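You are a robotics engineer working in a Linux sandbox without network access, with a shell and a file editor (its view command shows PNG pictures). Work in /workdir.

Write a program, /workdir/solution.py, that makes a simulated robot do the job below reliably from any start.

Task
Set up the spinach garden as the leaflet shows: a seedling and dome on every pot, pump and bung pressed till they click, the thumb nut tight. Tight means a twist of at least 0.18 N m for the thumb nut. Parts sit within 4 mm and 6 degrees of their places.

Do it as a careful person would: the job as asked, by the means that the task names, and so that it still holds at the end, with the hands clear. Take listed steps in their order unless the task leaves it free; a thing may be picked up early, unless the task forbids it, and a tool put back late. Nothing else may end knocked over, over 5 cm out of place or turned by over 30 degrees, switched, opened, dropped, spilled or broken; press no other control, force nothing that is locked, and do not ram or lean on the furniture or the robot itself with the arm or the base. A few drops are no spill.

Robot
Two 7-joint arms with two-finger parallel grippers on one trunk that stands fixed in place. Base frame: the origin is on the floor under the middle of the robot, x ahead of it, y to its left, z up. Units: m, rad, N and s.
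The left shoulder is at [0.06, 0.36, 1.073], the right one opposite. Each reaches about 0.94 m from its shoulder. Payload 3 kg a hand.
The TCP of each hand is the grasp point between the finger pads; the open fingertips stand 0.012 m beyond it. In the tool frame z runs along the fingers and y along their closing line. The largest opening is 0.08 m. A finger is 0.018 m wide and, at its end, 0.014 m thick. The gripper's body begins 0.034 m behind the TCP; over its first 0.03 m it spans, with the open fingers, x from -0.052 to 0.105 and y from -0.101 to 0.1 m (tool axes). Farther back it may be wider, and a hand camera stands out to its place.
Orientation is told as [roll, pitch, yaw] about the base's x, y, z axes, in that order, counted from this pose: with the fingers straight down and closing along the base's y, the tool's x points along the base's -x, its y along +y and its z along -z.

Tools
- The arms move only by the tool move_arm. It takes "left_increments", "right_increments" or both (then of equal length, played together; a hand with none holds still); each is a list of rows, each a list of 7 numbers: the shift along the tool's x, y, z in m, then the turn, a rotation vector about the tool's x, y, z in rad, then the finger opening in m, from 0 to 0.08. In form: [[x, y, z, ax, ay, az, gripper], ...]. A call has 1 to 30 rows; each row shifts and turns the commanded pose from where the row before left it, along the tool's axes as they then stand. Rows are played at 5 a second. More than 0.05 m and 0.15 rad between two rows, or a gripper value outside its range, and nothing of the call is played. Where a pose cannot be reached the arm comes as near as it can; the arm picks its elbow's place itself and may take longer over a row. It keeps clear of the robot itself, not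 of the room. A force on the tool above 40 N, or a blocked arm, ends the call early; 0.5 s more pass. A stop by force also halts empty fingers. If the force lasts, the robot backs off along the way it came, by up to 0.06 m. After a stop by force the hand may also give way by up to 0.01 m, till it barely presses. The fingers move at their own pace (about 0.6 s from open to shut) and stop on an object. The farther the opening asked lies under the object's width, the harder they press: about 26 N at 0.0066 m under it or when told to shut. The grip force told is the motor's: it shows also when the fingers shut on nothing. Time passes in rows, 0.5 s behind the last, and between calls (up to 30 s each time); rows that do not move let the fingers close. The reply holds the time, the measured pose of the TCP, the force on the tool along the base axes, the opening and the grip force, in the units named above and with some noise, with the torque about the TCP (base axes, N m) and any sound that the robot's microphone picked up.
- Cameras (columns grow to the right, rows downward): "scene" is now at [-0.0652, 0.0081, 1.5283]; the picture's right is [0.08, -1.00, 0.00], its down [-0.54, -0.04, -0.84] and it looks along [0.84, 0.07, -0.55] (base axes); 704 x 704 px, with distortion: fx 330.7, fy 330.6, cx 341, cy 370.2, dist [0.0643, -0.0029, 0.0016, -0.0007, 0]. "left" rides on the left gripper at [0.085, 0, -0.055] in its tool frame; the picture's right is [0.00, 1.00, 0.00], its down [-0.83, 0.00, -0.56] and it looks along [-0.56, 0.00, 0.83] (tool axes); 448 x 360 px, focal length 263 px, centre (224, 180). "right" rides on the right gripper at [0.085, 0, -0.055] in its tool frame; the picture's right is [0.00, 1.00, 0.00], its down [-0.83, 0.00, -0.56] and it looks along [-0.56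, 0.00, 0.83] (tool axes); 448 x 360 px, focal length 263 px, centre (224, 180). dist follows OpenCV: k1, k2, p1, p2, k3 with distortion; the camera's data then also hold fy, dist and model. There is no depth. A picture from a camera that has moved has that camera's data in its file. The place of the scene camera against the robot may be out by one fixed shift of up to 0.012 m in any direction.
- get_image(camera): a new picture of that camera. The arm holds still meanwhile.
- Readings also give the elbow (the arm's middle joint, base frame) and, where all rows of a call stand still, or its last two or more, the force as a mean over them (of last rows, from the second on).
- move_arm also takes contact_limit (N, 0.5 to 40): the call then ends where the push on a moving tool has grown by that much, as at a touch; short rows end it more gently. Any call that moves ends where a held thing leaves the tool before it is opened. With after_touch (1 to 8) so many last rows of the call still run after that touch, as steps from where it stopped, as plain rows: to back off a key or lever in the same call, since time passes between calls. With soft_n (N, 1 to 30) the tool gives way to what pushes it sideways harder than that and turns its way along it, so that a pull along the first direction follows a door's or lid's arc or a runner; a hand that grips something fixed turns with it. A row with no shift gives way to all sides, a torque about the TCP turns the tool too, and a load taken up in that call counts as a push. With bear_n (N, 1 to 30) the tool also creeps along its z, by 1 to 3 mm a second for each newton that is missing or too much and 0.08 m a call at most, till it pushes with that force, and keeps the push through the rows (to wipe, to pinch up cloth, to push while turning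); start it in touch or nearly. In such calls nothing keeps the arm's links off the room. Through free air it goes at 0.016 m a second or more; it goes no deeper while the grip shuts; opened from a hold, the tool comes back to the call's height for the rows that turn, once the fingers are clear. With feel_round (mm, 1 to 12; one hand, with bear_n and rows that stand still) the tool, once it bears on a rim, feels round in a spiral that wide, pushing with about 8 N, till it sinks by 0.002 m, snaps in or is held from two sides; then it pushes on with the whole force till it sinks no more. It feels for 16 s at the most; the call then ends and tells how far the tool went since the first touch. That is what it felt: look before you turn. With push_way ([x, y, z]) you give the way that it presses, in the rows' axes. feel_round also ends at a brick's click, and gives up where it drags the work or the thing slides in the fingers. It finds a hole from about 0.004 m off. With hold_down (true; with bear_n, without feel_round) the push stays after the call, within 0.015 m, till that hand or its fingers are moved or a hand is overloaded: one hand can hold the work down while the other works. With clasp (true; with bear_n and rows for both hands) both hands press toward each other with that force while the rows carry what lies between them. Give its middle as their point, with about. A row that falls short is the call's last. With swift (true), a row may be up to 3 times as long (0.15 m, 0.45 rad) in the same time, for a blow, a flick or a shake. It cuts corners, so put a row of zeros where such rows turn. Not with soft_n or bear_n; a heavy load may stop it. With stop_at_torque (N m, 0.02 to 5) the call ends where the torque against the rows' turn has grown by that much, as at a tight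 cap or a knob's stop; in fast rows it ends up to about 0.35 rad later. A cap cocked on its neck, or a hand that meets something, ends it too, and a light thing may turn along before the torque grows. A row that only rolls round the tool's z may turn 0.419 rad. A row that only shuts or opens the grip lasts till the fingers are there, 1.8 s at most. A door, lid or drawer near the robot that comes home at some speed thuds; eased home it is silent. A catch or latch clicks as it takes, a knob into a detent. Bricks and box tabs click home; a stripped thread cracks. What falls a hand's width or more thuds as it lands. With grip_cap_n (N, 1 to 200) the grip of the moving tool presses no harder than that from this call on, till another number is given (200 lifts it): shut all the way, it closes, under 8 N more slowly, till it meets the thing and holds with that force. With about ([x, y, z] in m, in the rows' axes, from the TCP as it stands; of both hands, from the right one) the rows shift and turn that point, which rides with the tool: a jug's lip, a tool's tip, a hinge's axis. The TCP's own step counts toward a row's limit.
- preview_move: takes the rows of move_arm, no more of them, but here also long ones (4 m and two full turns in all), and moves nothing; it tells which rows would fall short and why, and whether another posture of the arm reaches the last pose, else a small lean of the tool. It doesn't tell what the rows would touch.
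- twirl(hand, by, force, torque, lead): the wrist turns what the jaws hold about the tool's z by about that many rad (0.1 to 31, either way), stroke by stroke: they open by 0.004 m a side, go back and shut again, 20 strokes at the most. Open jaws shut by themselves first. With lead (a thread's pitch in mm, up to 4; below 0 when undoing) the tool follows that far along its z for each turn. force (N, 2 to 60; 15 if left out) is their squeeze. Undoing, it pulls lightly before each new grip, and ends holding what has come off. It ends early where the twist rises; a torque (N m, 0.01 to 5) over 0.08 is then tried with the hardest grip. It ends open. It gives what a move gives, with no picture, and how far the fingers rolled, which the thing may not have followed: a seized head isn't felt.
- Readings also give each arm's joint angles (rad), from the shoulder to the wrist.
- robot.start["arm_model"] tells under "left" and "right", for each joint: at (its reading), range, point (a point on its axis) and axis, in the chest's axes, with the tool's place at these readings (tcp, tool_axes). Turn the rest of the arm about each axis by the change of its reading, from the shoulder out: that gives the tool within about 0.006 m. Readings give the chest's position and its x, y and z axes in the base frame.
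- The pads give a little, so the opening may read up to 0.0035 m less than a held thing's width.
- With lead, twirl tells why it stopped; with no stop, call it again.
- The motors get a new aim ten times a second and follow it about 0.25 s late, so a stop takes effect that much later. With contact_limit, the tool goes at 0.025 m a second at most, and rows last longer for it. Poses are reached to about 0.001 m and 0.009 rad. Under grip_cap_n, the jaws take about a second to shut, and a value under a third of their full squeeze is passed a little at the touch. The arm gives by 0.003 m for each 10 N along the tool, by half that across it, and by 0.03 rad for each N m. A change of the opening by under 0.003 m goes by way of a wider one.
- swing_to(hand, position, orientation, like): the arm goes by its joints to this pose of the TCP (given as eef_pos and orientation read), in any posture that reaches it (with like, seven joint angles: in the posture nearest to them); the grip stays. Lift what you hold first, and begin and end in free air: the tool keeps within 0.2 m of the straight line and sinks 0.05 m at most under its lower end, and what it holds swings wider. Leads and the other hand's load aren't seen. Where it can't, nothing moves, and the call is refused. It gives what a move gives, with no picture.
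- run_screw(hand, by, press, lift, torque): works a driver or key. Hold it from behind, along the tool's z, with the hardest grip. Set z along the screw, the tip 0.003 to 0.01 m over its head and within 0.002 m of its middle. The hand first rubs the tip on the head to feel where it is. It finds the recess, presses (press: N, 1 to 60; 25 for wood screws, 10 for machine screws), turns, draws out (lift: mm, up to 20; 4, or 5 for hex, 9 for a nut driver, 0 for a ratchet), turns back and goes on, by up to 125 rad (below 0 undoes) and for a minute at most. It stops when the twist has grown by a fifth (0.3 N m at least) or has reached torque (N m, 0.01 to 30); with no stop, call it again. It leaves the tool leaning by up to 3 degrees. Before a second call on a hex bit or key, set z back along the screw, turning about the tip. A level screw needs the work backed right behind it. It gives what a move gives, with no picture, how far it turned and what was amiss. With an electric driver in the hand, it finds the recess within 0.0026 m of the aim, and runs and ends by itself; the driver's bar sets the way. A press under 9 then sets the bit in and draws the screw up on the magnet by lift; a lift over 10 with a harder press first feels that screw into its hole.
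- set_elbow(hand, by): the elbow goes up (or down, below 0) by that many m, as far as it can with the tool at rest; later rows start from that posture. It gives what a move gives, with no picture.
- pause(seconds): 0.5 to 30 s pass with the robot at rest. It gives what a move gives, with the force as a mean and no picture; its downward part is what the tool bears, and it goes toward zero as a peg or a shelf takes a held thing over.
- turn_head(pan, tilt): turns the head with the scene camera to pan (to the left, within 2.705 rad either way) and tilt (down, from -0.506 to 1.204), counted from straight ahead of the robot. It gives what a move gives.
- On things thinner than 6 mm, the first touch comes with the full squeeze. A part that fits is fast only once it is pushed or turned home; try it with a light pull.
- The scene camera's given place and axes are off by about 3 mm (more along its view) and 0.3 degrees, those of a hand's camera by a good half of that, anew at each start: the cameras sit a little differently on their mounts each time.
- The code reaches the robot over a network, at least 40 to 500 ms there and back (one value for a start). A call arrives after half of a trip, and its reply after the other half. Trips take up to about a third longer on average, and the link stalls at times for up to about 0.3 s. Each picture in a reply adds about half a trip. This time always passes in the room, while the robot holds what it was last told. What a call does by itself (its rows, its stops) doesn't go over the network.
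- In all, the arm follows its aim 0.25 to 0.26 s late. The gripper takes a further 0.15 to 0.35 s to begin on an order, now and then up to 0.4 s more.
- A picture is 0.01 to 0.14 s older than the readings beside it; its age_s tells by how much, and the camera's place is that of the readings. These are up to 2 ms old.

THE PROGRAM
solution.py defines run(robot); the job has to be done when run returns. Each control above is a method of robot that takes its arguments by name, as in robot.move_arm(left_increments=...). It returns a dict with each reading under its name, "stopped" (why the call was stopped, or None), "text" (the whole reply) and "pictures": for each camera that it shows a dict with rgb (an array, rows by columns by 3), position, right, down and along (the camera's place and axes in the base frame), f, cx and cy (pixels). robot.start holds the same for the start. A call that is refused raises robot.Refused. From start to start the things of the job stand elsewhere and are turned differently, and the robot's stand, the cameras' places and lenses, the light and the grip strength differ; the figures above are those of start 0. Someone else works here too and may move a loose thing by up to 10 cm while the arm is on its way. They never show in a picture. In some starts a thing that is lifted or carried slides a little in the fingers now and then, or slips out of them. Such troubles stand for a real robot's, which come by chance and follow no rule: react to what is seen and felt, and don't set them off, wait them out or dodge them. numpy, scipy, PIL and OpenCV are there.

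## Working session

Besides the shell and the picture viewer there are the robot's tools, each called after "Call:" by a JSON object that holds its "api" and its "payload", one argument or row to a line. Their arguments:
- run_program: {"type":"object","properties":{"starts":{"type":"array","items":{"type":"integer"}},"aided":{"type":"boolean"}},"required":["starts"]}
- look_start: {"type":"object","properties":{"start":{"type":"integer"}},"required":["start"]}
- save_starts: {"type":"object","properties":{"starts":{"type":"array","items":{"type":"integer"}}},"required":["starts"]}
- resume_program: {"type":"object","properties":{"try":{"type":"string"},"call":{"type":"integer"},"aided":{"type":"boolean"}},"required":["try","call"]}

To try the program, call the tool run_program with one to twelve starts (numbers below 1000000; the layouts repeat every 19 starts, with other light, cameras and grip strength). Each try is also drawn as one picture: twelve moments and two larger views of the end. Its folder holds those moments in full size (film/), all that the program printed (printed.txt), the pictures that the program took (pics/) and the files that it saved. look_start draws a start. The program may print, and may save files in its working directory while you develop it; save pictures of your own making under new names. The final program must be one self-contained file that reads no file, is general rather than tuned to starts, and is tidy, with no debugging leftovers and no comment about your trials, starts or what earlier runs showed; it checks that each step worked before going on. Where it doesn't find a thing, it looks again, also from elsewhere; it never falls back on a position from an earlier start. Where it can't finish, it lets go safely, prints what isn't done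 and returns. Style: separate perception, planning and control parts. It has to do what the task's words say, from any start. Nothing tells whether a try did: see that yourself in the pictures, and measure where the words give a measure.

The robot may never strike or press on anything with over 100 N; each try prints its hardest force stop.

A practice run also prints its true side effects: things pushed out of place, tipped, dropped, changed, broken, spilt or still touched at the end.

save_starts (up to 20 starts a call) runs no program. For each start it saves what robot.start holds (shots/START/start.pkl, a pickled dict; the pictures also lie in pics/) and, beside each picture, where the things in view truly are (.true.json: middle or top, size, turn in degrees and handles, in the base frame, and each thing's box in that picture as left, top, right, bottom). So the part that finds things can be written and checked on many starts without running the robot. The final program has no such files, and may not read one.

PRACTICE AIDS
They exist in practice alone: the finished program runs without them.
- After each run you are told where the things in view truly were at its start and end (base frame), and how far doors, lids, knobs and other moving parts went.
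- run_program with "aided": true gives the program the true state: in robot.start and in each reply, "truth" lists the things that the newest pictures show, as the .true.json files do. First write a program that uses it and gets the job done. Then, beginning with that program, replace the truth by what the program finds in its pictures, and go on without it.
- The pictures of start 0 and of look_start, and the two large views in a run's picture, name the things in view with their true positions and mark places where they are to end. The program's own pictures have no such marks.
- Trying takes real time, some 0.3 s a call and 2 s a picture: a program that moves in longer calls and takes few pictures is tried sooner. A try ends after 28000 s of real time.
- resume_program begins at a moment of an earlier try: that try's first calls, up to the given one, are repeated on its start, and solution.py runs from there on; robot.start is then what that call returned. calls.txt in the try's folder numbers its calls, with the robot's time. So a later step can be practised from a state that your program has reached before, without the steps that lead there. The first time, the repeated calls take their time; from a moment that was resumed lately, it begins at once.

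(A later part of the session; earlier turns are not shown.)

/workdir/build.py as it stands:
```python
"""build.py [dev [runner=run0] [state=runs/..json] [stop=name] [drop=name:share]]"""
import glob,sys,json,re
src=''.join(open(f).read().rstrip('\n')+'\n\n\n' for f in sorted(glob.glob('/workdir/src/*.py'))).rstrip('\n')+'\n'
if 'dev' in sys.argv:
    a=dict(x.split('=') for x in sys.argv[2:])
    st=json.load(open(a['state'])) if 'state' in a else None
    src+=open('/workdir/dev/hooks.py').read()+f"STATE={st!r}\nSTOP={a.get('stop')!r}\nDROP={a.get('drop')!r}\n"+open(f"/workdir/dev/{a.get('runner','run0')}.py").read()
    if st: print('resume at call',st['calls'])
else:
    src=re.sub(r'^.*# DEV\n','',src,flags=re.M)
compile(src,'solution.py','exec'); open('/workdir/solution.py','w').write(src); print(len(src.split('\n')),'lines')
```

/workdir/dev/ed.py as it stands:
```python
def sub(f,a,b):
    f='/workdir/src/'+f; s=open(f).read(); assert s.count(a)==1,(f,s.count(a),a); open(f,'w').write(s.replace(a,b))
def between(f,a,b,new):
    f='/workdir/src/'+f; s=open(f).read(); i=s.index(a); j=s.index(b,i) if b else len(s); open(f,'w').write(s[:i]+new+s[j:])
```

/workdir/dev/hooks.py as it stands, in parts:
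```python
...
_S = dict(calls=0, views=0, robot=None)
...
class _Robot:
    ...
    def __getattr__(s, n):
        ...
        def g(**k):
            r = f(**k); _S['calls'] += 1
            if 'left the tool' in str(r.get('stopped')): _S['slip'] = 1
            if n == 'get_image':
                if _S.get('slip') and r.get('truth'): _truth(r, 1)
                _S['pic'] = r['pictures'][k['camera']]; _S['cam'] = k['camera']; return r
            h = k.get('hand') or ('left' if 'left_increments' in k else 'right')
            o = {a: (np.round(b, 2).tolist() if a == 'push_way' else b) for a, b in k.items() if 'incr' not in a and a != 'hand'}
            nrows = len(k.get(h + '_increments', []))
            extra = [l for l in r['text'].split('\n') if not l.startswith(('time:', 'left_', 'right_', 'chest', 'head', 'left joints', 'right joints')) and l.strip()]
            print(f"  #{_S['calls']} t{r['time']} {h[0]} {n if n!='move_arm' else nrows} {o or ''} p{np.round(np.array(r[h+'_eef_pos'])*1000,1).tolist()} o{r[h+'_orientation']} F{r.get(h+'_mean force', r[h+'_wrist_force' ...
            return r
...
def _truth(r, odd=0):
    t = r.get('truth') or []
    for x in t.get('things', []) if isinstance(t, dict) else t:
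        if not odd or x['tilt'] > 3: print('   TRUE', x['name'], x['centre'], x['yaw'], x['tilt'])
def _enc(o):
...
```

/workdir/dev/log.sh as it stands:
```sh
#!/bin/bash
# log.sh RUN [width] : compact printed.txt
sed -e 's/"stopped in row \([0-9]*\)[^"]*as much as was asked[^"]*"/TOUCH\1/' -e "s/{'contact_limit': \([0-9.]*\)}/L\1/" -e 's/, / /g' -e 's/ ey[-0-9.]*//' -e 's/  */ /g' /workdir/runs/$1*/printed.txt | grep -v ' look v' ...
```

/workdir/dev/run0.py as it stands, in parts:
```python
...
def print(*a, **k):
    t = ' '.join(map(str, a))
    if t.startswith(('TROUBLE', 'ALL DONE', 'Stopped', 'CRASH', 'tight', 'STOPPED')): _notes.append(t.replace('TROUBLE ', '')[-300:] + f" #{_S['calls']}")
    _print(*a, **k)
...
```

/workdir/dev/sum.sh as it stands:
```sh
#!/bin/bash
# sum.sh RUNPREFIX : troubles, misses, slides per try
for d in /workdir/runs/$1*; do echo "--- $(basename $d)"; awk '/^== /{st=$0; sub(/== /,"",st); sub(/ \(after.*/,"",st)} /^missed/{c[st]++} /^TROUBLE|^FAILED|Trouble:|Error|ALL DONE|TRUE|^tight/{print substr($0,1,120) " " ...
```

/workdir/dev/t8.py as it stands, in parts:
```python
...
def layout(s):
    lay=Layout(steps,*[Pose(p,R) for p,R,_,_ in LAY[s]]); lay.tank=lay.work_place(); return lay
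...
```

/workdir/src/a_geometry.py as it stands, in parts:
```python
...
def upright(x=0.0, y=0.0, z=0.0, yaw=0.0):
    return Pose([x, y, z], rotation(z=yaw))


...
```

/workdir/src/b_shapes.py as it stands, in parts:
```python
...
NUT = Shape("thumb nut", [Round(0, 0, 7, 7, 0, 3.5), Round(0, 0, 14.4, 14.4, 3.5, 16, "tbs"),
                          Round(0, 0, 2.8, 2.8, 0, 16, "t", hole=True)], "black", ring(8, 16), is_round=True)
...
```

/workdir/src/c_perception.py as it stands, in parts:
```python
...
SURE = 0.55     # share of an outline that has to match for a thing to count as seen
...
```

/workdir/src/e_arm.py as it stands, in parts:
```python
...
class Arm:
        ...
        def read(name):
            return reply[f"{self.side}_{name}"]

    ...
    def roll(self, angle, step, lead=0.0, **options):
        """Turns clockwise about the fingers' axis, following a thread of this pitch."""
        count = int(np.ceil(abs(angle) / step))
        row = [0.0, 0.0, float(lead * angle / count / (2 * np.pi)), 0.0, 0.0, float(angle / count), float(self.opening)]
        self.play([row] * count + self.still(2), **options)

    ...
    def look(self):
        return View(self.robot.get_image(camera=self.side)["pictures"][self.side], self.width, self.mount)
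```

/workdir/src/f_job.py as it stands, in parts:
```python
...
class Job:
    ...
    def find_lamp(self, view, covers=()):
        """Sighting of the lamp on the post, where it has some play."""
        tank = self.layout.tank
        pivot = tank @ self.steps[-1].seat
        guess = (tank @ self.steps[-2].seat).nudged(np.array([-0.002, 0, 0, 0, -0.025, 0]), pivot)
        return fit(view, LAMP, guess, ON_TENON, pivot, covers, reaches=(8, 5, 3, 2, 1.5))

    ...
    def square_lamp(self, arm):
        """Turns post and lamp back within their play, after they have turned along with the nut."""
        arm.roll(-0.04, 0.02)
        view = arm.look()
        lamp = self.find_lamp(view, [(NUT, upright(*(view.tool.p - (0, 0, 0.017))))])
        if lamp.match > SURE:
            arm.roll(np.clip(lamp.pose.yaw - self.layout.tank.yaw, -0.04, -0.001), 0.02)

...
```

```bash
cd /workdir && for r in 030_start104 030_start105 027_start101 027_start102; do dev/log.sh $r 150 | grep -B5 -A9 "^tight" | sed -e 's/p\[[^]]*\] //' -e 's/ t[0-9.]* r / /' | cut -c1-120; echo; done; dev/sum.sh 030
```

```text
 #362 2 o[0.0 -0.005 -0.233] F[0.75 -2.24 0.24] M[-0.05 -0.03 0.19] w28.3/37.0 
 #363 4 o[0.003 -0.003 -0.314] F[0.24 -0.89 0.24] M[0.0 -0.03 0.28] w28.4/37.0 
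 #364 2 o[0.004 -0.003 -0.316] F[0.42 -1.03 -0.08] M[-0.02 0.0 0.23] w28.4/36.5 
 #365 4 o[0.004 -0.005 -0.389] F[0.29 -0.34 2.4] M[-0.01 0.02 0.38] w28.4/36.8 
 #366 2 o[0.004 -0.005 -0.391] F[0.51 -0.17 2.36] M[-0.03 -0.04 0.29] w28.4/37.2 
tight 0.0 0.29
 #367 4 o[0.004 -0.003 -0.366] F[0.21 -0.03 2.25] M[-0.01 -0.07 0.02] w28.4/36.8 
 fit lamp: [664. 24.3 941.2] y-8.4 t2.1 d[1.7 5.1 1.4] m0.64 v0.38
 #369 4 o[0.005 -0.005 -0.322] F[-0.42 0.06 0.57] M[0.0 0.0 -0.03] w28.4/37.0 
 #370 1 {'grip_cap_n': 200} o[0.005 -0.005 -0.322] F[0.0 -0.06 -0.11] M[-0.01 -0.02 0.01] w43.5/0.2 
 #371 3 o[0.004 -0.005 -0.322] F[-0.1 0.1 -0.3] M[0.01 -0.05 -0.03] w43.5/0.0 
 fit thumb nut: [728.4 15.5 959.4] y-3.2 t0.0 d[-1.4 0.2 0. ] m0.68 v1.00
seen thumb nut [-1.4 0.2 0. ] 0.0 0.68 1.0
 #373 20 o[-0.002 -0.003 1.569] F[-0.16 -0.27 0.03] M[0.02 0.0 -0.04] w79.8/0.1 
== review (after call 373)
--
seen lamp [-0.8 3.1 -2.3] 1.8 0.95 0.86
 #376 18 o[0.001 -0.002 1.571] F[-0.23 -0.07 0.18] M[0.01 0.04 -0.03] w79.8/0.0 
ALL DONE
The garden is set up.
========================================================================================================================
tight 0.0 0.29 #366; ALL DONE #376

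 #375 4 o[0.002 -0.004 -0.024] F[-1.26 0.37 0.15] M[0.0 0.02 0.03] w28.6/28.2 
 #376 4 o[0.002 -0.003 -0.101] F[0.23 -0.16 0.38] M[0.0 0.01 0.18] w28.6/27.9 
 #377 4 o[0.0 0.002 -0.181] F[0.15 -0.23 0.0] M[0.0 0.01 0.23] w28.6/27.8 
 #378 4 o[0.0 0.0 -0.26] F[0.13 -0.25 -0.05] M[0.0 -0.02 0.34] w28.6/27.9 
 #379 2 o[0.0 0.0 -0.263] F[-0.19 -0.3 0.2] M[0.0 0.02 0.24] w28.6/27.8 
tight 0.0 0.24
 #380 4 o[0.002 0.002 -0.23] F[-0.43 0.08 -0.34] M[0.01 0.02 0.0] w28.6/27.8 
 fit lamp: [664.1 16. 937. ] y-2.8 t3.6 d[ 2.4 2.4 -2.7] m0.76 v0.36
 #382 4 o[0.002 0.0 -0.197] F[0.11 0.35 0.03] M[0.02 -0.01 -0.02] w28.6/27.5 
 #383 1 {'grip_cap_n': 200} o[0.002 0.0 -0.197] F[-0.24 -0.05 -0.16] M[0.02 0.02 0.0] w42.7/0.0 
 #384 3 o[0.002 0.0 -0.197] F[0.0 -0.1 0.5] M[0.0 0.0 0.03] w42.7/0.1 
 fit thumb nut: [727.9 13.2 959.4] y-1.0 t0.0 d[-1.2 0.6 0. ] m0.59 v1.00
seen thumb nut [-1.2 0.6 0. ] 0.0 0.59 1.0
 #386 19 o[-0.002 -0.003 1.573] F[0.06 -0.33 -0.08] M[-0.01 0.02 0.01] w80.1/0.1 
== review (after call 386)
--
seen lamp [-1.2 1.3 -1.8] 1.6 0.95 0.87
 #389 18 o[0.004 -0.002 1.566] F[-0.09 0.24 -0.05] M[0.0 0.01 -0.02] w80.1/0.1 
ALL DONE
The garden is set up.
========================================================================================================================
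tight 0.0 0.24 #379; ALL DONE #389

 #354 4 o[0.002 0.0 -0.021] F[-0.32 1.12 0.32] M[-0.03 0.0 0.11] w28.5/35.5 
 #355 4 o[0.002 0.0 -0.101] F[-0.16 -0.12 -0.22] M[-0.03 -0.02 0.22] w28.4/35.8 
 #356 4 o[0.0 0.0 -0.173] F[-0.04 0.45 0.04] M[0.01 0.0 0.25] w28.4/36.3 
 #357 4 o[0.0 0.005 -0.253] F[-0.19 -0.04 -0.12] M[-0.02 0.0 0.36] w28.4/36.3 
 #358 2 o[0.0 0.005 -0.255] F[-0.17 0.18 -0.14] M[0.01 0.0 0.26] w28.4/36.2 
tight 0.0 0.26
 #359 4 o[0.0 0.006 -0.23] F[0.05 0.11 0.23] M[-0.01 -0.04 -0.01] w28.4/35.3 
 fit lamp: [671.7 14. 937.1] y-4.4 t3.5 d[ 2.2 3.9 -2.6] m0.70 v0.33
 #361 4 o[0.002 0.005 -0.187] F[-0.32 0.57 0.01] M[0.06 0.02 -0.02] w28.4/36.0 
 #362 1 {'grip_cap_n': 200} o[0.002 0.005 -0.187] F[-0.27 -0.06 -0.07] M[0.01 0.01 -0.02] w42.3/0.2 
 #363 3 o[0.002 0.005 -0.187] F[-0.3 0.3 -0.4] M[-0.01 -0.01 0.02] w42.3/0.1 
 fit thumb nut: [735.7 8.1 959.4] y-1.9 t0.0 d[-1.2 -0.6 0. ] m0.61 v1.00
seen thumb nut [-1.2 -0.6 0. ] 0.0 0.61 1.0
 #365 17 o[0.005 0.0 1.575] F[0.03 -0.21 0.06] M[0.04 -0.01 0.0] w79.9/0.2 
== review (after call 365)

 #354 4 o[0.0 -0.002 0.071] F[0.74 0.06 -0.19] M[-0.06 -0.06 0.13] w28.2/40.3 
 #355 4 o[0.0 -0.002 -0.007] F[0.67 0.23 0.01] M[-0.02 0.02 0.22] w28.5/39.8 
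 #356 4 o[0.0 -0.002 -0.088] F[0.17 -0.53 0.47] M[-0.03 -0.05 0.22] w28.5/40.3 
 #357 4 o[0.0 0.0 -0.164] F[-2.56 -0.12 0.36] M[0.01 0.09 0.29] w28.5/39.8 
 #358 2 o[0.0 0.0 -0.166] F[-2.29 -0.13 0.51] M[-0.01 0.12 0.24] w28.5/39.2 
tight 0.0 0.24
 #359 4 o[0.0 0.0 -0.132] F[-0.36 0.01 0.28] M[-0.01 0.0 0.01] w28.5/40.0 
 fit lamp: [667.7 3.1 937.6] y-1.2 t3.0 d[ 3. 2.7 -2.1] m0.72 v0.33
 #361 4 o[-0.002 -0.002 -0.091] F[-0.19 -0.2 0.09] M[-0.01 0.01 0.0] w28.5/40.2 
 #362 1 {'grip_cap_n': 200} o[-0.002 -0.002 -0.091] F[-0.29 -0.26 -0.6] M[0.0 0.03 -0.02] w43.2/0.1 
 #363 3 o[-0.002 -0.002 -0.091] F[-0.5 0.2 0.8] M[0.02 0.01 -0.02] w43.2/0.0 
 fit thumb nut: [730.9 1.5 959.4] y1.1 t0.0 d[-1.6 -0.8 0. ] m0.63 v1.00
seen thumb nut [-1.6 -0.8 0. ] 0.0 0.63 1.0
 #365 16 o[0.0 -0.005 1.567] F[-0.23 -0.38 0.05] M[-0.02 0.02 -0.02] w79.8/0.1 
== review (after call 365)

--- 030_start104
dome 2 0.37     slid [ 0.   0.4 -0.5] 0.003 0.86 0.8 #212
tight 0.0 0.29 #366
ALL DONE #376
tight 0.0 0.29 #366; ALL DONE #376 #376
misses: level stick x1; thumb nut x1; deck x1; lamp x1;  hunts:  calls #376
--- 030_start105
tight 0.0 0.24 #379
ALL DONE #389
tight 0.0 0.24 #379; ALL DONE #389 #389
misses: level stick x1; deck x1;  hunts:  calls #389
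```

```bash
cd /workdir && ls runs/030_start104/film; python3 -c "
import cv2
a=cv2.imread('runs/030_start104/film.png'); print(a.shape); cv2.imwrite('tmp/a.png',a[600:,640:])"
```

```text
00_0s.png
01_28s.png
02_59s.png
03_88s.png
04_118s.png
05_167s.png
06_212s.png
07_302s.png
08_377s.png
09_474s.png
10_662s.png
11_716s.png
(1000, 1280, 3)
```

View /workdir/tmp/a.png

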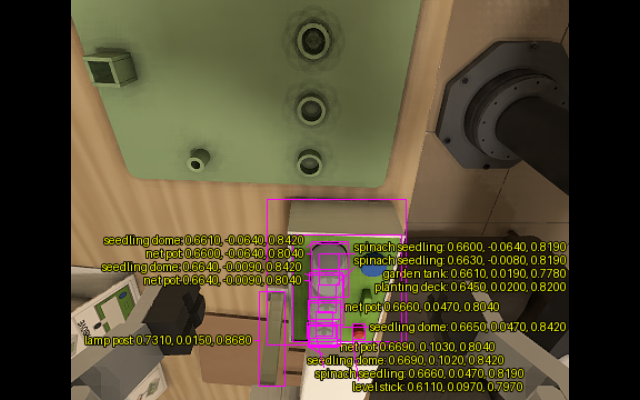

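```bash
cd /workdir/dev && cat > e40.py <<'EOF'
from ed import *
between('f_job.py','''    def square_lamp''','''    def sits''','''    def square_lamp(self, arm):
        """Turns post and lamp back within their play, too lightly to undo the nut with which they have turned along."""
        angle = 0.05
        for _ in range(6):
            arm.roll(-angle, 0.02)
            view = arm.look()
            lamp = self.find_lamp(view, [(NUT, upright(*(view.tool.p - (0, 0, 0.017))))])
            angle = min(self.layout.tank.yaw - lamp.pose.yaw, 0.03)
            if lamp.match < SURE or angle < 0.008 or arm.twist < -0.07:
                return

''')
EOF
python3 e40.py; python3 - <<'EOF'
f='hooks.py'; s=open(f).read()
s=s.replace("                if _S.get('slip') and r.get('truth'): _truth(r, 1)\n","                if r.get('truth'): _truth(r, 1)\n")
s=s.replace("if not odd or x['tilt'] > 3:","if not odd or x['tilt'] > 3 or (_S.get('thumb nut') and x['name'].split()[-1] in ('nut', 'head', 'post', 'tank')):")
open(f,'w').write(s)
EOF
cd ..; python3 build.py dev state=runs/030_start104/state_thumbnut.json
```

```text
resume at call 283
1835 lines
```

Call:
{"api": "resume_program", "payload": {
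  "try": "030_start104",
  "call": 283,
  "aided": true
}}

```text
start 104: the program ran to its end; ended at 714 s after 91 calls; force stops 0; side effects: none; picture: runs/031_start104/film.png
truly, at the start (base frame, m): garden tank middle [0.875, 0.02, 0.778], turned -89.0 degrees; planting deck middle [0.683, 0.34, 0.77], turned -100.0 degrees; net pot middle [0.618, -0.163, 0.77], turned -93.0 degrees; spinach seedling middle [0.685, -0.166, 0.781], turned -93.0 degrees; seedling dome middle [0.752, -0.169, 0.773], turned -93.0 degrees; net pot middle [0.614, -0.231, 0.77], turned -93.0 degrees; spinach seedling middle [0.681, -0.234, 0.781], turned -93.0 degrees; seedling dome middle [0.749, -0.237, 0.773], turned -93.0 degrees; net pot middle [0.611, -0.299, 0.77], turned -93.0 degrees; spinach seedling middle [0.678, -0.302, 0.781], turned -93.0 degrees; seedling dome middle [0.746, -0.305, 0.773], turned -93.0 degrees; net pot middle [0.608, -0.367, 0.77], turned -93.0 degrees; spinach seedling middle [0.675, -0.37, 0.781], turned -93.0 degrees; seedling dome middle [0.743, -0.373, 0.773], turned -93.0 degrees; level stick middle [0.82, -0.173, 0.781], turned -93.0 degrees; lamp post middle [0.882, -0.278, 0.85], turned -93.0 degrees
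truly, at the end (base frame, m): garden tank middle [0.66, 0.019, 0.778], turned -93.0 degrees; planting deck middle [0.645, 0.02, 0.82], turned -93.0 degrees; net pot middle [0.669, 0.103, 0.804], turned -93.0 degrees; spinach seedling middle [0.669, 0.104, 0.819], turned -93.0 degrees; seedling dome middle [0.669, 0.102, 0.842], turned -93.0 degrees; net pot middle [0.666, 0.047, 0.804], turned -92.0 degrees; spinach seedling middle [0.666, 0.047, 0.819], turned -92.0 degrees; seedling dome middle [0.665, 0.047, 0.842], turned -90.0 degrees; net pot middle [0.664, -0.009, 0.804], turned -94.0 degrees; spinach seedling middle [0.663, -0.008, 0.819], turned -93.0 degrees; seedling dome middle [0.664, -0.009, 0.842], turned -93.0 degrees; net pot middle [0.66, -0.064, 0.804], turned -93.0 degrees; spinach seedling middle [0.66, -0.064, 0.819], turned -93.0 degrees; seedling dome middle [0.661, -0.064, 0.842], turned -93.0 degrees; level stick middle [0.611, 0.097, 0.797], turned -93.0 degrees; lamp post middle [0.731, 0.015, 0.868], turned -93.0 degrees
959.4] y-3.2 t0.0 d[-4.2 -0.4  0. ] m0.81 v1.00
seen thumb nut [-4.2 -0.4  0. ] 0.0 0.81 1.0
    fit lamp: [662.8  21.  939.3] y-5.5 t1.7 d[ 0.5  1.8 -0.4] m0.97 v0.86
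seen lamp [-1.   1.9 -2.1] 1.7 0.97 0.86
  #374 t713.8 r 18  p[675.0, -250.1, 1031.5] o[0.0, 0.0, 1.569] F[-0.03, 0.27, 0.0] M[-0.01, 0.0, -0.01] w80.0/0.1 ey-0.33 
ALL DONE
The garden is set up.
====================================================================================================================================================================================================================================================================================================================================================================================================================================================================================================================================================================================================================================================================================================================================================================================================================================================================================================================================================================================================================================================================================================================================================================================================================================================================================================================================================================================================================================================================================================================================================================================================================================================================================================================================================================================================================================================================================================================================================================================================================================================================================================================================================================================
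tight 0.0 0.23 #363; ALL DONE #374
```

```bash
cd /workdir && dev/log.sh 031 150 | awk '/^tight/,0' | sed -e 's/p\[[^]]*\] //' -e 's/ t[0-9.]* r / /' | grep -v "dome\|^===\|search\|stick\|bung" | cut -c1-120; dev/log.sh 031 | grep TRUE | head -8
```

```text
tight 0.0 0.23
 #364 5 o[-0.004 -0.006 -0.215] F[0.01 -1.87 -0.01] M[-0.25 -0.03 0.02] w27.9/37.7 
 TRUE garden tank [0.66 0.019 0.778] -93.0 0
 TRUE lamp post [0.732 0.016 0.868] -94.0 0
 fit lamp: [664.7 22.5 937.1] y-4.9 t3.5 d[ 2.4 3.4 -2.6] m0.65 v0.37
 #366 4 o[0.0 -0.002 -0.181] F[0.27 -0.67 1.77] M[-0.12 -0.03 -0.01] w27.9/38.6 
 TRUE garden tank [0.66 0.019 0.778] -93.0 0
 TRUE lamp post [0.732 0.015 0.868] -92.0 0
 fit lamp: [665.5 20.3 937.5] y-3.6 t3.4 d[ 3.2 1.2 -2.2] m0.90 v0.34
 #368 1 {'grip_cap_n': 200} o[0.0 -0.002 -0.181] F[-0.05 -0.37 0.69] M[0.0 0.01 0.01] w42.5/0.1 
 #369 3 o[0.0 -0.002 -0.181] F[0.4 -0.7 -0.8] M[0.0 0.03 0.0] w42.5/0.1 
 TRUE garden tank [0.66 0.019 0.778] -93.0 0
 TRUE lamp post [0.731 0.015 0.868] -93.0 1
 fit thumb nut: [728.6 15. 959.4] y-3.2 t0.0 d[-1.4 -0.3 0. ] m0.59 v1.00
seen thumb nut [-1.4 -0.3 0. ] 0.0 0.59 1.0
 #371 19 o[0.002 -0.002 1.569] F[-0.18 -0.04 -0.04] M[0.01 0.01 -0.01] w80.0/0.1 
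== review (after call 371)
 #372 18 o[0.002 -0.3 0.002] F[0.01 0.15 0.02] M[0.01 0.01 -0.02] w80.0/0.1 
 TRUE garden tank [0.66 0.019 0.778] -93.0 0
 TRUE lamp post [0.731 0.015 0.868] -93.0 1
 fit tank with its deck: [644.7 19.9 740. ] y-3.2 t0.0 d[-0.1 -0.2 -0. ] m0.93 v0.31
 fit thumb nut: [727.6 14.9 959.4] y-3.2 t0.0 d[-4.2 -0.4 0. ] m0.81 v1.00
seen thumb nut [-4.2 -0.4 0. ] 0.0 0.81 1.0
 fit lamp: [662.8 21. 939.3] y-5.5 t1.7 d[ 0.5 1.8 -0.4] m0.97 v0.86
seen lamp [-1. 1.9 -2.1] 1.7 0.97 0.86
 #374 18 o[0.0 0.0 1.569] F[-0.03 0.27 0.0] M[-0.01 0.0 -0.01] w80.0/0.1 
ALL DONE
The garden is set up.
tight 0.0 0.23 #363; ALL DONE #374
 TRUE garden tank [0.66 0.019 0.778] -93.0 0
 TRUE lamp post [0.731 0.015 0.868] -93.0 1
 TRUE garden tank [0.66 0.019 0.778] -93.0 0
 TRUE lamp post [0.731 0.015 0.868] -93.0 1
 TRUE garden tank [0.66 0.019 0.778] -93.0 0
 TRUE lamp post [0.731 0.015 0.868] -93.0 1
 TRUE garden tank [0.66 0.019 0.778] -93.0 0
 TRUE lamp post [0.731 0.015 0.868] -93.0 1
```

```bash
cd /workdir; cat build.py; wc -l src/*; cat src/a_geometry.py src/b_shapes.py
```

```text
"""build.py [dev [runner=run0] [state=runs/..json] [stop=name] [drop=name:share]]"""
import glob,sys,json,re
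src=''.join(open(f).read().rstrip('\n')+'\n\n\n' for f in sorted(glob.glob('/workdir/src/*.py'))).rstrip('\n')+'\n'
if 'dev' in sys.argv:
    a=dict(x.split('=') for x in sys.argv[2:])
    st=json.load(open(a['state'])) if 'state' in a else None
    src+=open('/workdir/dev/hooks.py').read()+f"STATE={st!r}\nSTOP={a.get('stop')!r}\nDROP={a.get('drop')!r}\n"+open(f"/workdir/dev/{a.get('runner','run0')}.py").read()
    if st: print('resume at call',st['calls'])
else:
    src=re.sub(r'^.*# DEV\n','',src,flags=re.M)
compile(src,'solution.py','exec'); open('/workdir/solution.py','w').write(src); print(len(src.split('\n')),'lines')
  106 src/a_geometry.py
  202 src/b_shapes.py
  354 src/c_perception.py
  404 src/d_planning.py
  104 src/e_arm.py
  519 src/f_job.py
 1689 total
"""Sets up the spinach garden in the order of its leaflet.

The file has five parts: geometry, the shapes of the kit, perception (fitting
those shapes to the hand cameras' pictures), planning (grips, reach and ways)
and control (arm motions, and the job that strings them together).
Units are m, rad and N; sizes of shapes are written in mm.
"""
import contextlib
import functools
import itertools
import re

import cv2
import numpy as np
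from scipy import ndimage
from scipy.spatial.transform import Rotation

MM = 0.001
QUARTER = np.pi / 2


class Trouble(Exception):
    """A step did not work out."""


# =============================================================================
# Geometry
# =============================================================================

def rotation(x=0.0, y=0.0, z=0.0):
    """Matrix of a rotation vector."""
    return Rotation.from_rotvec([x, y, z]).as_matrix()


def rotation_vector(matrix):
    return Rotation.from_matrix(matrix).as_rotvec()


def wrap(angle, period=2 * np.pi):
    return (angle + period / 2) % period - period / 2


class Pose:
    """A place p and axes R; `@` chains poses or maps points."""

    def __init__(self, p=(0, 0, 0), R=None):
        self.p = np.array(p, float)
        self.R = np.eye(3) if R is None else R

    def __matmul__(self, other):
        if isinstance(other, Pose):
            return Pose(self.R @ other.p + self.p, self.R @ other.R)
        return np.asarray(other, float) @ self.R.T + self.p

    def inverse(self):
        return Pose(-self.R.T @ self.p, self.R.T)

    def moved(self, x=0.0, y=0.0, z=0.0):
        return Pose(self.p + [x, y, z], self.R)

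    def at_height(self, z):
        return Pose([self.p[0], self.p[1], z], self.R)

    def nudged(self, step, frame):
        """Shifted by step[:3] and turned by step[3:] in the frame's axes, about its origin."""
        turn = rotation(*(frame.R @ step[3:]))
        return Pose(frame.p + turn @ (self.p - frame.p) + frame.R @ step[:3], turn @ self.R)

    @property
    def yaw(self):
        return float(np.arctan2(self.R[1, 0] - self.R[0, 1], self.R[0, 0] + self.R[1, 1]))

    @property
    def tilt(self):
        return float(np.arccos(np.clip(self.R[2, 2], -1, 1)))


def upright(x=0.0, y=0.0, z=0.0, yaw=0.0):
    return Pose([x, y, z], rotation(z=yaw))


def between(a, b, share):
    """The pose a share of the way from one pose to another."""
    return Pose(a.p + share * (b.p - a.p), a.R @ rotation(*(share * rotation_vector(a.R.T @ b.R))))


def turn_between(a, b):
    return float(np.linalg.norm(rotation_vector(a.R.T @ b.R)))


def apart(a, b):
    """Level distance between two poses."""
    return float(np.hypot(*(a.p - b.p)[:2]))


FINGERS_DOWN = np.diag([-1.0, 1.0, -1.0])


def tool_pose(p, yaw=0.0, lean=0.0):
    """Tool at p with the fingers down, then leaning ahead and turned about the vertical."""
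    return Pose(p, rotation(z=yaw) @ rotation(y=-lean) @ FINGERS_DOWN)


def heading(tool):
    """Turn of the fingers' closing line about the vertical, counted so that the wrists never pass its jump."""
    return float(wrap(np.arctan2(-tool.R[0, 1], tool.R[1, 1]) - 0.9) + 0.9)
# =============================================================================
# Shapes of the kit
# Each has its origin in the middle of its underside, x to its back, z up.
# =============================================================================

def line_samples(a, b, spacing=2 * MM, most=30):
    """Points along a straight edge, and its direction at each."""
    a, b = np.asarray(a, float), np.asarray(b, float)
    length = np.linalg.norm(b - a)
    count = int(np.clip(length / spacing, 3, most))
    share = (np.arange(count) + 0.8) / (count + 0.6)
    return a + share[:, None] * (b - a), np.tile((b - a) / length, (count, 1))


class Block:
    """A box, or a box-shaped hole. `edges` names the crisp ones: top, bottom, sides."""

    def __init__(self, x, y, depth, width, low, high, edges="", hole=False):
        self.middle = np.array([x, y, (low + high) / 2]) * MM
        self.half = np.array([depth, width, high - low]) * MM / 2
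        self.heights = np.array([low, high]) * MM
        self.edges, self.hole = edges, hole

    def contains(self, points, margin):
        return (np.abs(points - self.middle) < self.half - margin).all(-1)

    def samples(self, edges, eye):
        corners = [(1, 1), (1, -1), (-1, -1), (-1, 1), (1, 1)]
        ends = []
        for a, b in zip(corners, corners[1:]):
            ends += [((*a, 1), (*b, 1))] * ("t" in edges)
            ends += [((*a, -1), (*b, -1))] * ("b" in edges)
            ends += [((*a, -1), (*a, 1))] * ("s" in edges)
        return [line_samples(self.middle + self.half * a, self.middle + self.half * b) for a, b in ends]


class Round:
    """An upright cylinder or cone, or such a hole."""

    def __init__(self, x, y, r_low, r_high, low, high, edges="", hole=False):
        self.axis = np.array([x, y]) * MM
        self.radii = np.array([r_low, r_high]) * MM
        self.heights = np.array([low, high]) * MM
        self.edges, self.hole = edges, hole

    def radius(self, z):
        (r0, r1), (z0, z1) = self.radii, self.heights
        return r0 + (z - z0) * (r1 - r0) / (z1 - z0)

    def contains(self, points, margin):
        z = points[..., 2]
        off = np.hypot(points[..., 0] - self.axis[0], points[..., 1] - self.axis[1])
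        return (z > self.heights[0] + margin) & (z < self.heights[1] - margin) & (off < self.radius(z) - margin)

    def samples(self, edges, eye):
        found = []
        for name, r, z in zip("bt", self.radii, self.heights):
            if name in edges:
                a = np.linspace(0, 2 * np.pi, int(np.clip(np.pi * r / MM, 16, 48)), endpoint=False)
                points = np.c_[self.axis + r * np.c_[np.cos(a), np.sin(a)], np.full(len(a), z)]
                found.append((points, np.c_[-np.sin(a), np.cos(a), 0 * a]))
        if "s" in edges:
            dx, dy = eye[:2] - self.axis
            spread = np.arccos(np.clip(self.radius(eye[2]) / max(np.hypot(dx, dy), MM), -1, 1))
            for a in np.arctan2(dy, dx) + np.array([spread, -spread]):
                out = np.array([np.cos(a), np.sin(a)])
                found.append(line_samples(*[(*(self.axis + r * out), z) for r, z in zip(self.radii, self.heights)]))
        return found


class Shape:
    """Solids and holes, laid on each other in order; the edges of `inner` pieces show through its walls."""

    SIGHT_STEPS = np.r_[np.arange(0.8, 12, 0.8), np.arange(12, 130, 2.5)] * MM

    def __init__(self, name, pieces, colour=None, spots=(), is_round=False, inner=()):
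        self.name, self.pieces, self.is_round, self.inner = name, pieces, is_round, inner
        self.colour, self.spots = colour, np.array(spots, float).reshape(-1, 3) * MM
        self.hull = np.vstack([points for piece in pieces if not piece.hole
                               for points, _ in piece.samples("tbs", np.array([1.0, 0, 0]))])
        self.middle = (self.hull.min(0) + self.hull.max(0)) / 2
        self.radius = float(np.linalg.norm(self.hull - self.middle, axis=1).max())

    def fills(self, points, margin):
        solid = np.zeros(points.shape[:-1], bool)
        for piece in self.pieces:
            if piece.hole:
                solid &= ~piece.contains(points, -abs(margin))
            else:
                solid |= piece.contains(points, margin)
        return solid

    @functools.cache
    def skin(self, spacing):
        """Points all over the surface."""
        axes = [np.linspace(low, high, int((high - low) / spacing) + 2) for low, high in zip(self.hull.min(0), self.hull.max(0))]
        axes[2] = np.union1d(axes[2], [piece.heights for piece in self.pieces])
        grid = np.stack(np.meshgrid(*axes, indexing="ij"), -1)
        solid = self.fills(grid, -1e-6)
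        return grid[solid & ~ndimage.binary_erosion(solid)]

    def hides(self, points, eye):
        """Which points this shape covers from the eye (all in the shape's frame)."""
        sight = eye - points
        sight /= np.linalg.norm(sight, axis=1, keepdims=True)
        return self.fills(points[:, None] + sight[:, None] * self.SIGHT_STEPS[:, None], 0.2 * MM).any(1)

    def outline(self, eye):
        """Edge points seen from the eye, and the edges' directions there."""
        found = [edge for piece in self.pieces for edge in piece.samples(piece.edges, eye)]
        points, directions = (np.vstack(column) for column in zip(*found))
        seen = ~self.hides(points, eye)
        found = [(points[seen], directions[seen])] + [edge for piece in self.inner for edge in piece.samples(piece.edges, eye)]
        return [np.vstack(column) for column in zip(*found)]


def ring(radius, z, count=8):
    return [(radius * np.cos(a), radius * np.sin(a), z) for a in np.linspace(0, 2 * np.pi, count, endpoint=False)]


POT_HOLES = [(20, y) for y in (84, 28, -28, -84)]
STICK_HOLE, BUNG_HOLE, DECK_HANDLE = (-38, 75), (-38, -75), (-38, 0)
CRADLE, SOCKET, LAMP_HOLE = (-36, 0), (87, 0), (68, 0)
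RIM_HEIGHT, LEDGE_HEIGHT, DECK_TOP = 76, 66, 74

TANK_PIECES = [
    Block(0, 0, 144, 242, 0, RIM_HEIGHT, "ts"), Block(0, 0, 136.2, 234.2, LEDGE_HEIGHT, RIM_HEIGHT, "t", hole=True),
    Block(0, 0, 127, 225, 8, LEDGE_HEIGHT, hole=True),
    Block(*SOCKET, 30.2, 30.2, 0, RIM_HEIGHT, "t"), Block(*SOCKET, 18.7, 18.7, 20, RIM_HEIGHT, "t", hole=True)]
TANK = Shape("tank", TANK_PIECES + [
    Block(*CRADLE, 37.4, 47.3, 8, 16, "t"), Block(*CRADLE, 31.7, 41.7, 8, 16, hole=True)],
    "pale", [(x, y, RIM_HEIGHT) for x in (-70, 70) for y in (-90, -30, 30, 90)])


def deck_pieces(z, edges):
    holes = [(*hole, 17) for hole in POT_HOLES] + [(*STICK_HOLE, 5.5), (*BUNG_HOLE, 12.6)]
    return ([Block(0, 0, 134, 232.2, z, z + 8, edges)]
            + [Round(x, y, r, r, z, z + 8, "t", hole=True) for x, y, r in holes]
            + [Block(*DECK_HANDLE, 11.4, 43, z + 8, z + 27.7)])


DECK_SPOTS = [(x, y) for x in (-58, -12, 55) for y in (-104, -52, 0, 52, 104)]
DECK = Shape("deck", deck_pieces(0, "t"), "green", [(*spot, 8) for spot in DECK_SPOTS])
GARDEN = Shape("tank with its deck", TANK_PIECES + deck_pieces(LEDGE_HEIGHT, ""), "green",
               [(*spot, DECK_TOP) for spot in DECK_SPOTS])
LAMP = Shape("lamp", [
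    Block(0, 0, 65.2, 200.3, 2, 16, "t"), Block(58.2, 0, 51.2, 32.1, 0, 18, "ts"),
    Block(*LAMP_HOLE, 12.6, 12.6, 0, 18, "t", hole=True)],
    "pale", [(x, y, 16) for x in (-15, 15) for y in (-70, -25, 25, 70)])
PUMP = Shape("pump", [Block(0, 0, 29.2, 39.2, 0, 29.8, "tbs"), Round(0, 0, 4.9, 4.9, 29.8, 43.5, "ts")],
             "black", [(x, y, 29.6) for x in (-10, 10) for y in (-14, 14)])
BUNG = Shape("bung", [Round(0, 0, 12, 12, 0, 7.8), Round(0, 0, 16.7, 16.7, 7.8, 19.1, "tbs")],
             "blue", ring(9, 19), is_round=True)
STICK = Shape("level stick", [Round(0, 0, 4.7, 4.7, 0, 50.5, "bs"), Round(0, 0, 9.2, 9.2, 50.5, 63, "tbs")],
              "red", ring(4, 60), is_round=True)
POT = Shape("pot", [Round(0, 0, 14.4, 15.9, 0, 32.2, "bs"), Round(0, 0, 23.4, 23.4, 32.2, 35.1, "tb"),
                    Round(0, 0, 17.2, 17.2, 35.1, 45, "ts"), Round(0, 0, 13.3, 13.3, 3, 45, "t", hole=True)],
            "black", ring(15, 45), is_round=True)
SEEDLING = Shape("seedling", [Round(0, 0, 8.7, 10.9, 0.7, 5, "b"), Round(0, 0, 10.9, 12, 5, 51, "ts")],
                 "brown", ring(0, 42, 1) + ring(5, 40, 4), is_round=True)
LEAVES = Shape("leaves", [Round(0, 0, 15, 15, 56, 66)])
DOME = Shape("dome", [Round(0, 0, 22.2, 21.8, 0, 44, "bs"), Round(0, 0, 21.8, 16.1, 44, 50, "ts")],
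             "pale", ring(9, 50), is_round=True, inner=[Round(0, 0, 19.1, 19.1, 0, 44, "b")])
POST = Shape("post", [Block(0, 0, 17.5, 17.5, 0, 175.4, "tbs"), Block(0, 0, 11.7, 11.7, 175.4, 191.7, "ts"),
                      Round(0, 0, 3, 3, 191.7, 204.5, "s")])
NUT = Shape("thumb nut", [Round(0, 0, 7, 7, 0, 3.5), Round(0, 0, 14.4, 14.4, 3.5, 16, "tbs"),
                          Round(0, 0, 2.8, 2.8, 0, 16, "t", hole=True)], "black", ring(8, 16), is_round=True)

# The kit's tray: where it holds its parts, from the middle of the row of pots.
TRAY_COLUMNS = (102, 34, -34, -102)
TRAY_PLACES = {
    POT: [(0, y) for y in TRAY_COLUMNS], SEEDLING: [(67, y) for y in TRAY_COLUMNS],
    DOME: [(135.2, y) for y in TRAY_COLUMNS], PUMP: [(203.2, -102)], NUT: [(203.2, -34)],
    BUNG: [(203.2, 34)], STICK: [(203.2, 102)], POST: [(270.4, 0)]}
TRAY = Shape("tray", [piece for y in TRAY_COLUMNS for piece in (
    Round(0, y, 23.4, 23.4, 32.2, 35.1, "t"), Round(0, y, 17.2, 17.2, 35.1, 45),
    Round(67, y, 15.4, 15.4, 0, 16, "ts"), Round(67, y, 11.2, 12, 16, 51, "s"),
    Round(135.2, y, 22.1, 22.1, 0, 44, "bs"))] + [
    Block(203.2, -102, 29.2, 39.2, 0, 29.6, "t"), Round(203.2, -34, 14.4, 14.4, 3.5, 16, "t"),
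    Round(203.2, 34, 16.7, 16.7, 7.8, 19.1, "t"), Round(203.2, 102, 9.2, 9.2, 50.5, 63, "tbs"),
    Block(270.4, 0, 26.7, 26.7, 0, 34.3, "ts")], "black", [(0, y, 40) for y in TRAY_COLUMNS])

BARE_TRAY = Shape("bare tray", [
    Block(135.5, 0, 339, 274, -8, 0), *[Round(67, y, 15.4, 15.4, 0, 16) for y in TRAY_COLUMNS],
    Round(203.2, 102, 10, 10, 0, 25), Block(270.4, 0, 26.7, 26.7, 0, 34.3)])
MAT = Shape("mat", [Block(84, 0, 339, 280, -16, -8), *[Block(0, y, 110, 8, -8, 0) for y in (-42, 42)]])

# Heights over the table at which the kit is laid out.
TRAY_LEVEL, DECK_LEVEL, LAMP_LEVEL = 8 * MM, 16 * MM, 8 * MM


@functools.cache
def hand_shape(opening):
    """The gripper with its camera and wrist, in the tool frame."""
    half = opening / MM / 2
    fingers = [Block(0, side * (half + out), depth, width, low, high) for side in (-1, 1)
               for out, depth, width, low, high in ((7, 18, 14, -7, 12), (14, 20, 20, -20, -7), (22, 20, 22, -34, -20))]
    return Shape("hand", fingers + [Block(26.5, 0, 157, 202, -100, -34), Round(0, 0, 55, 55, -250, -100)])


def hand_points(opening):
    return hand_shape(round(opening, 3)).skin(4 * MM)
```

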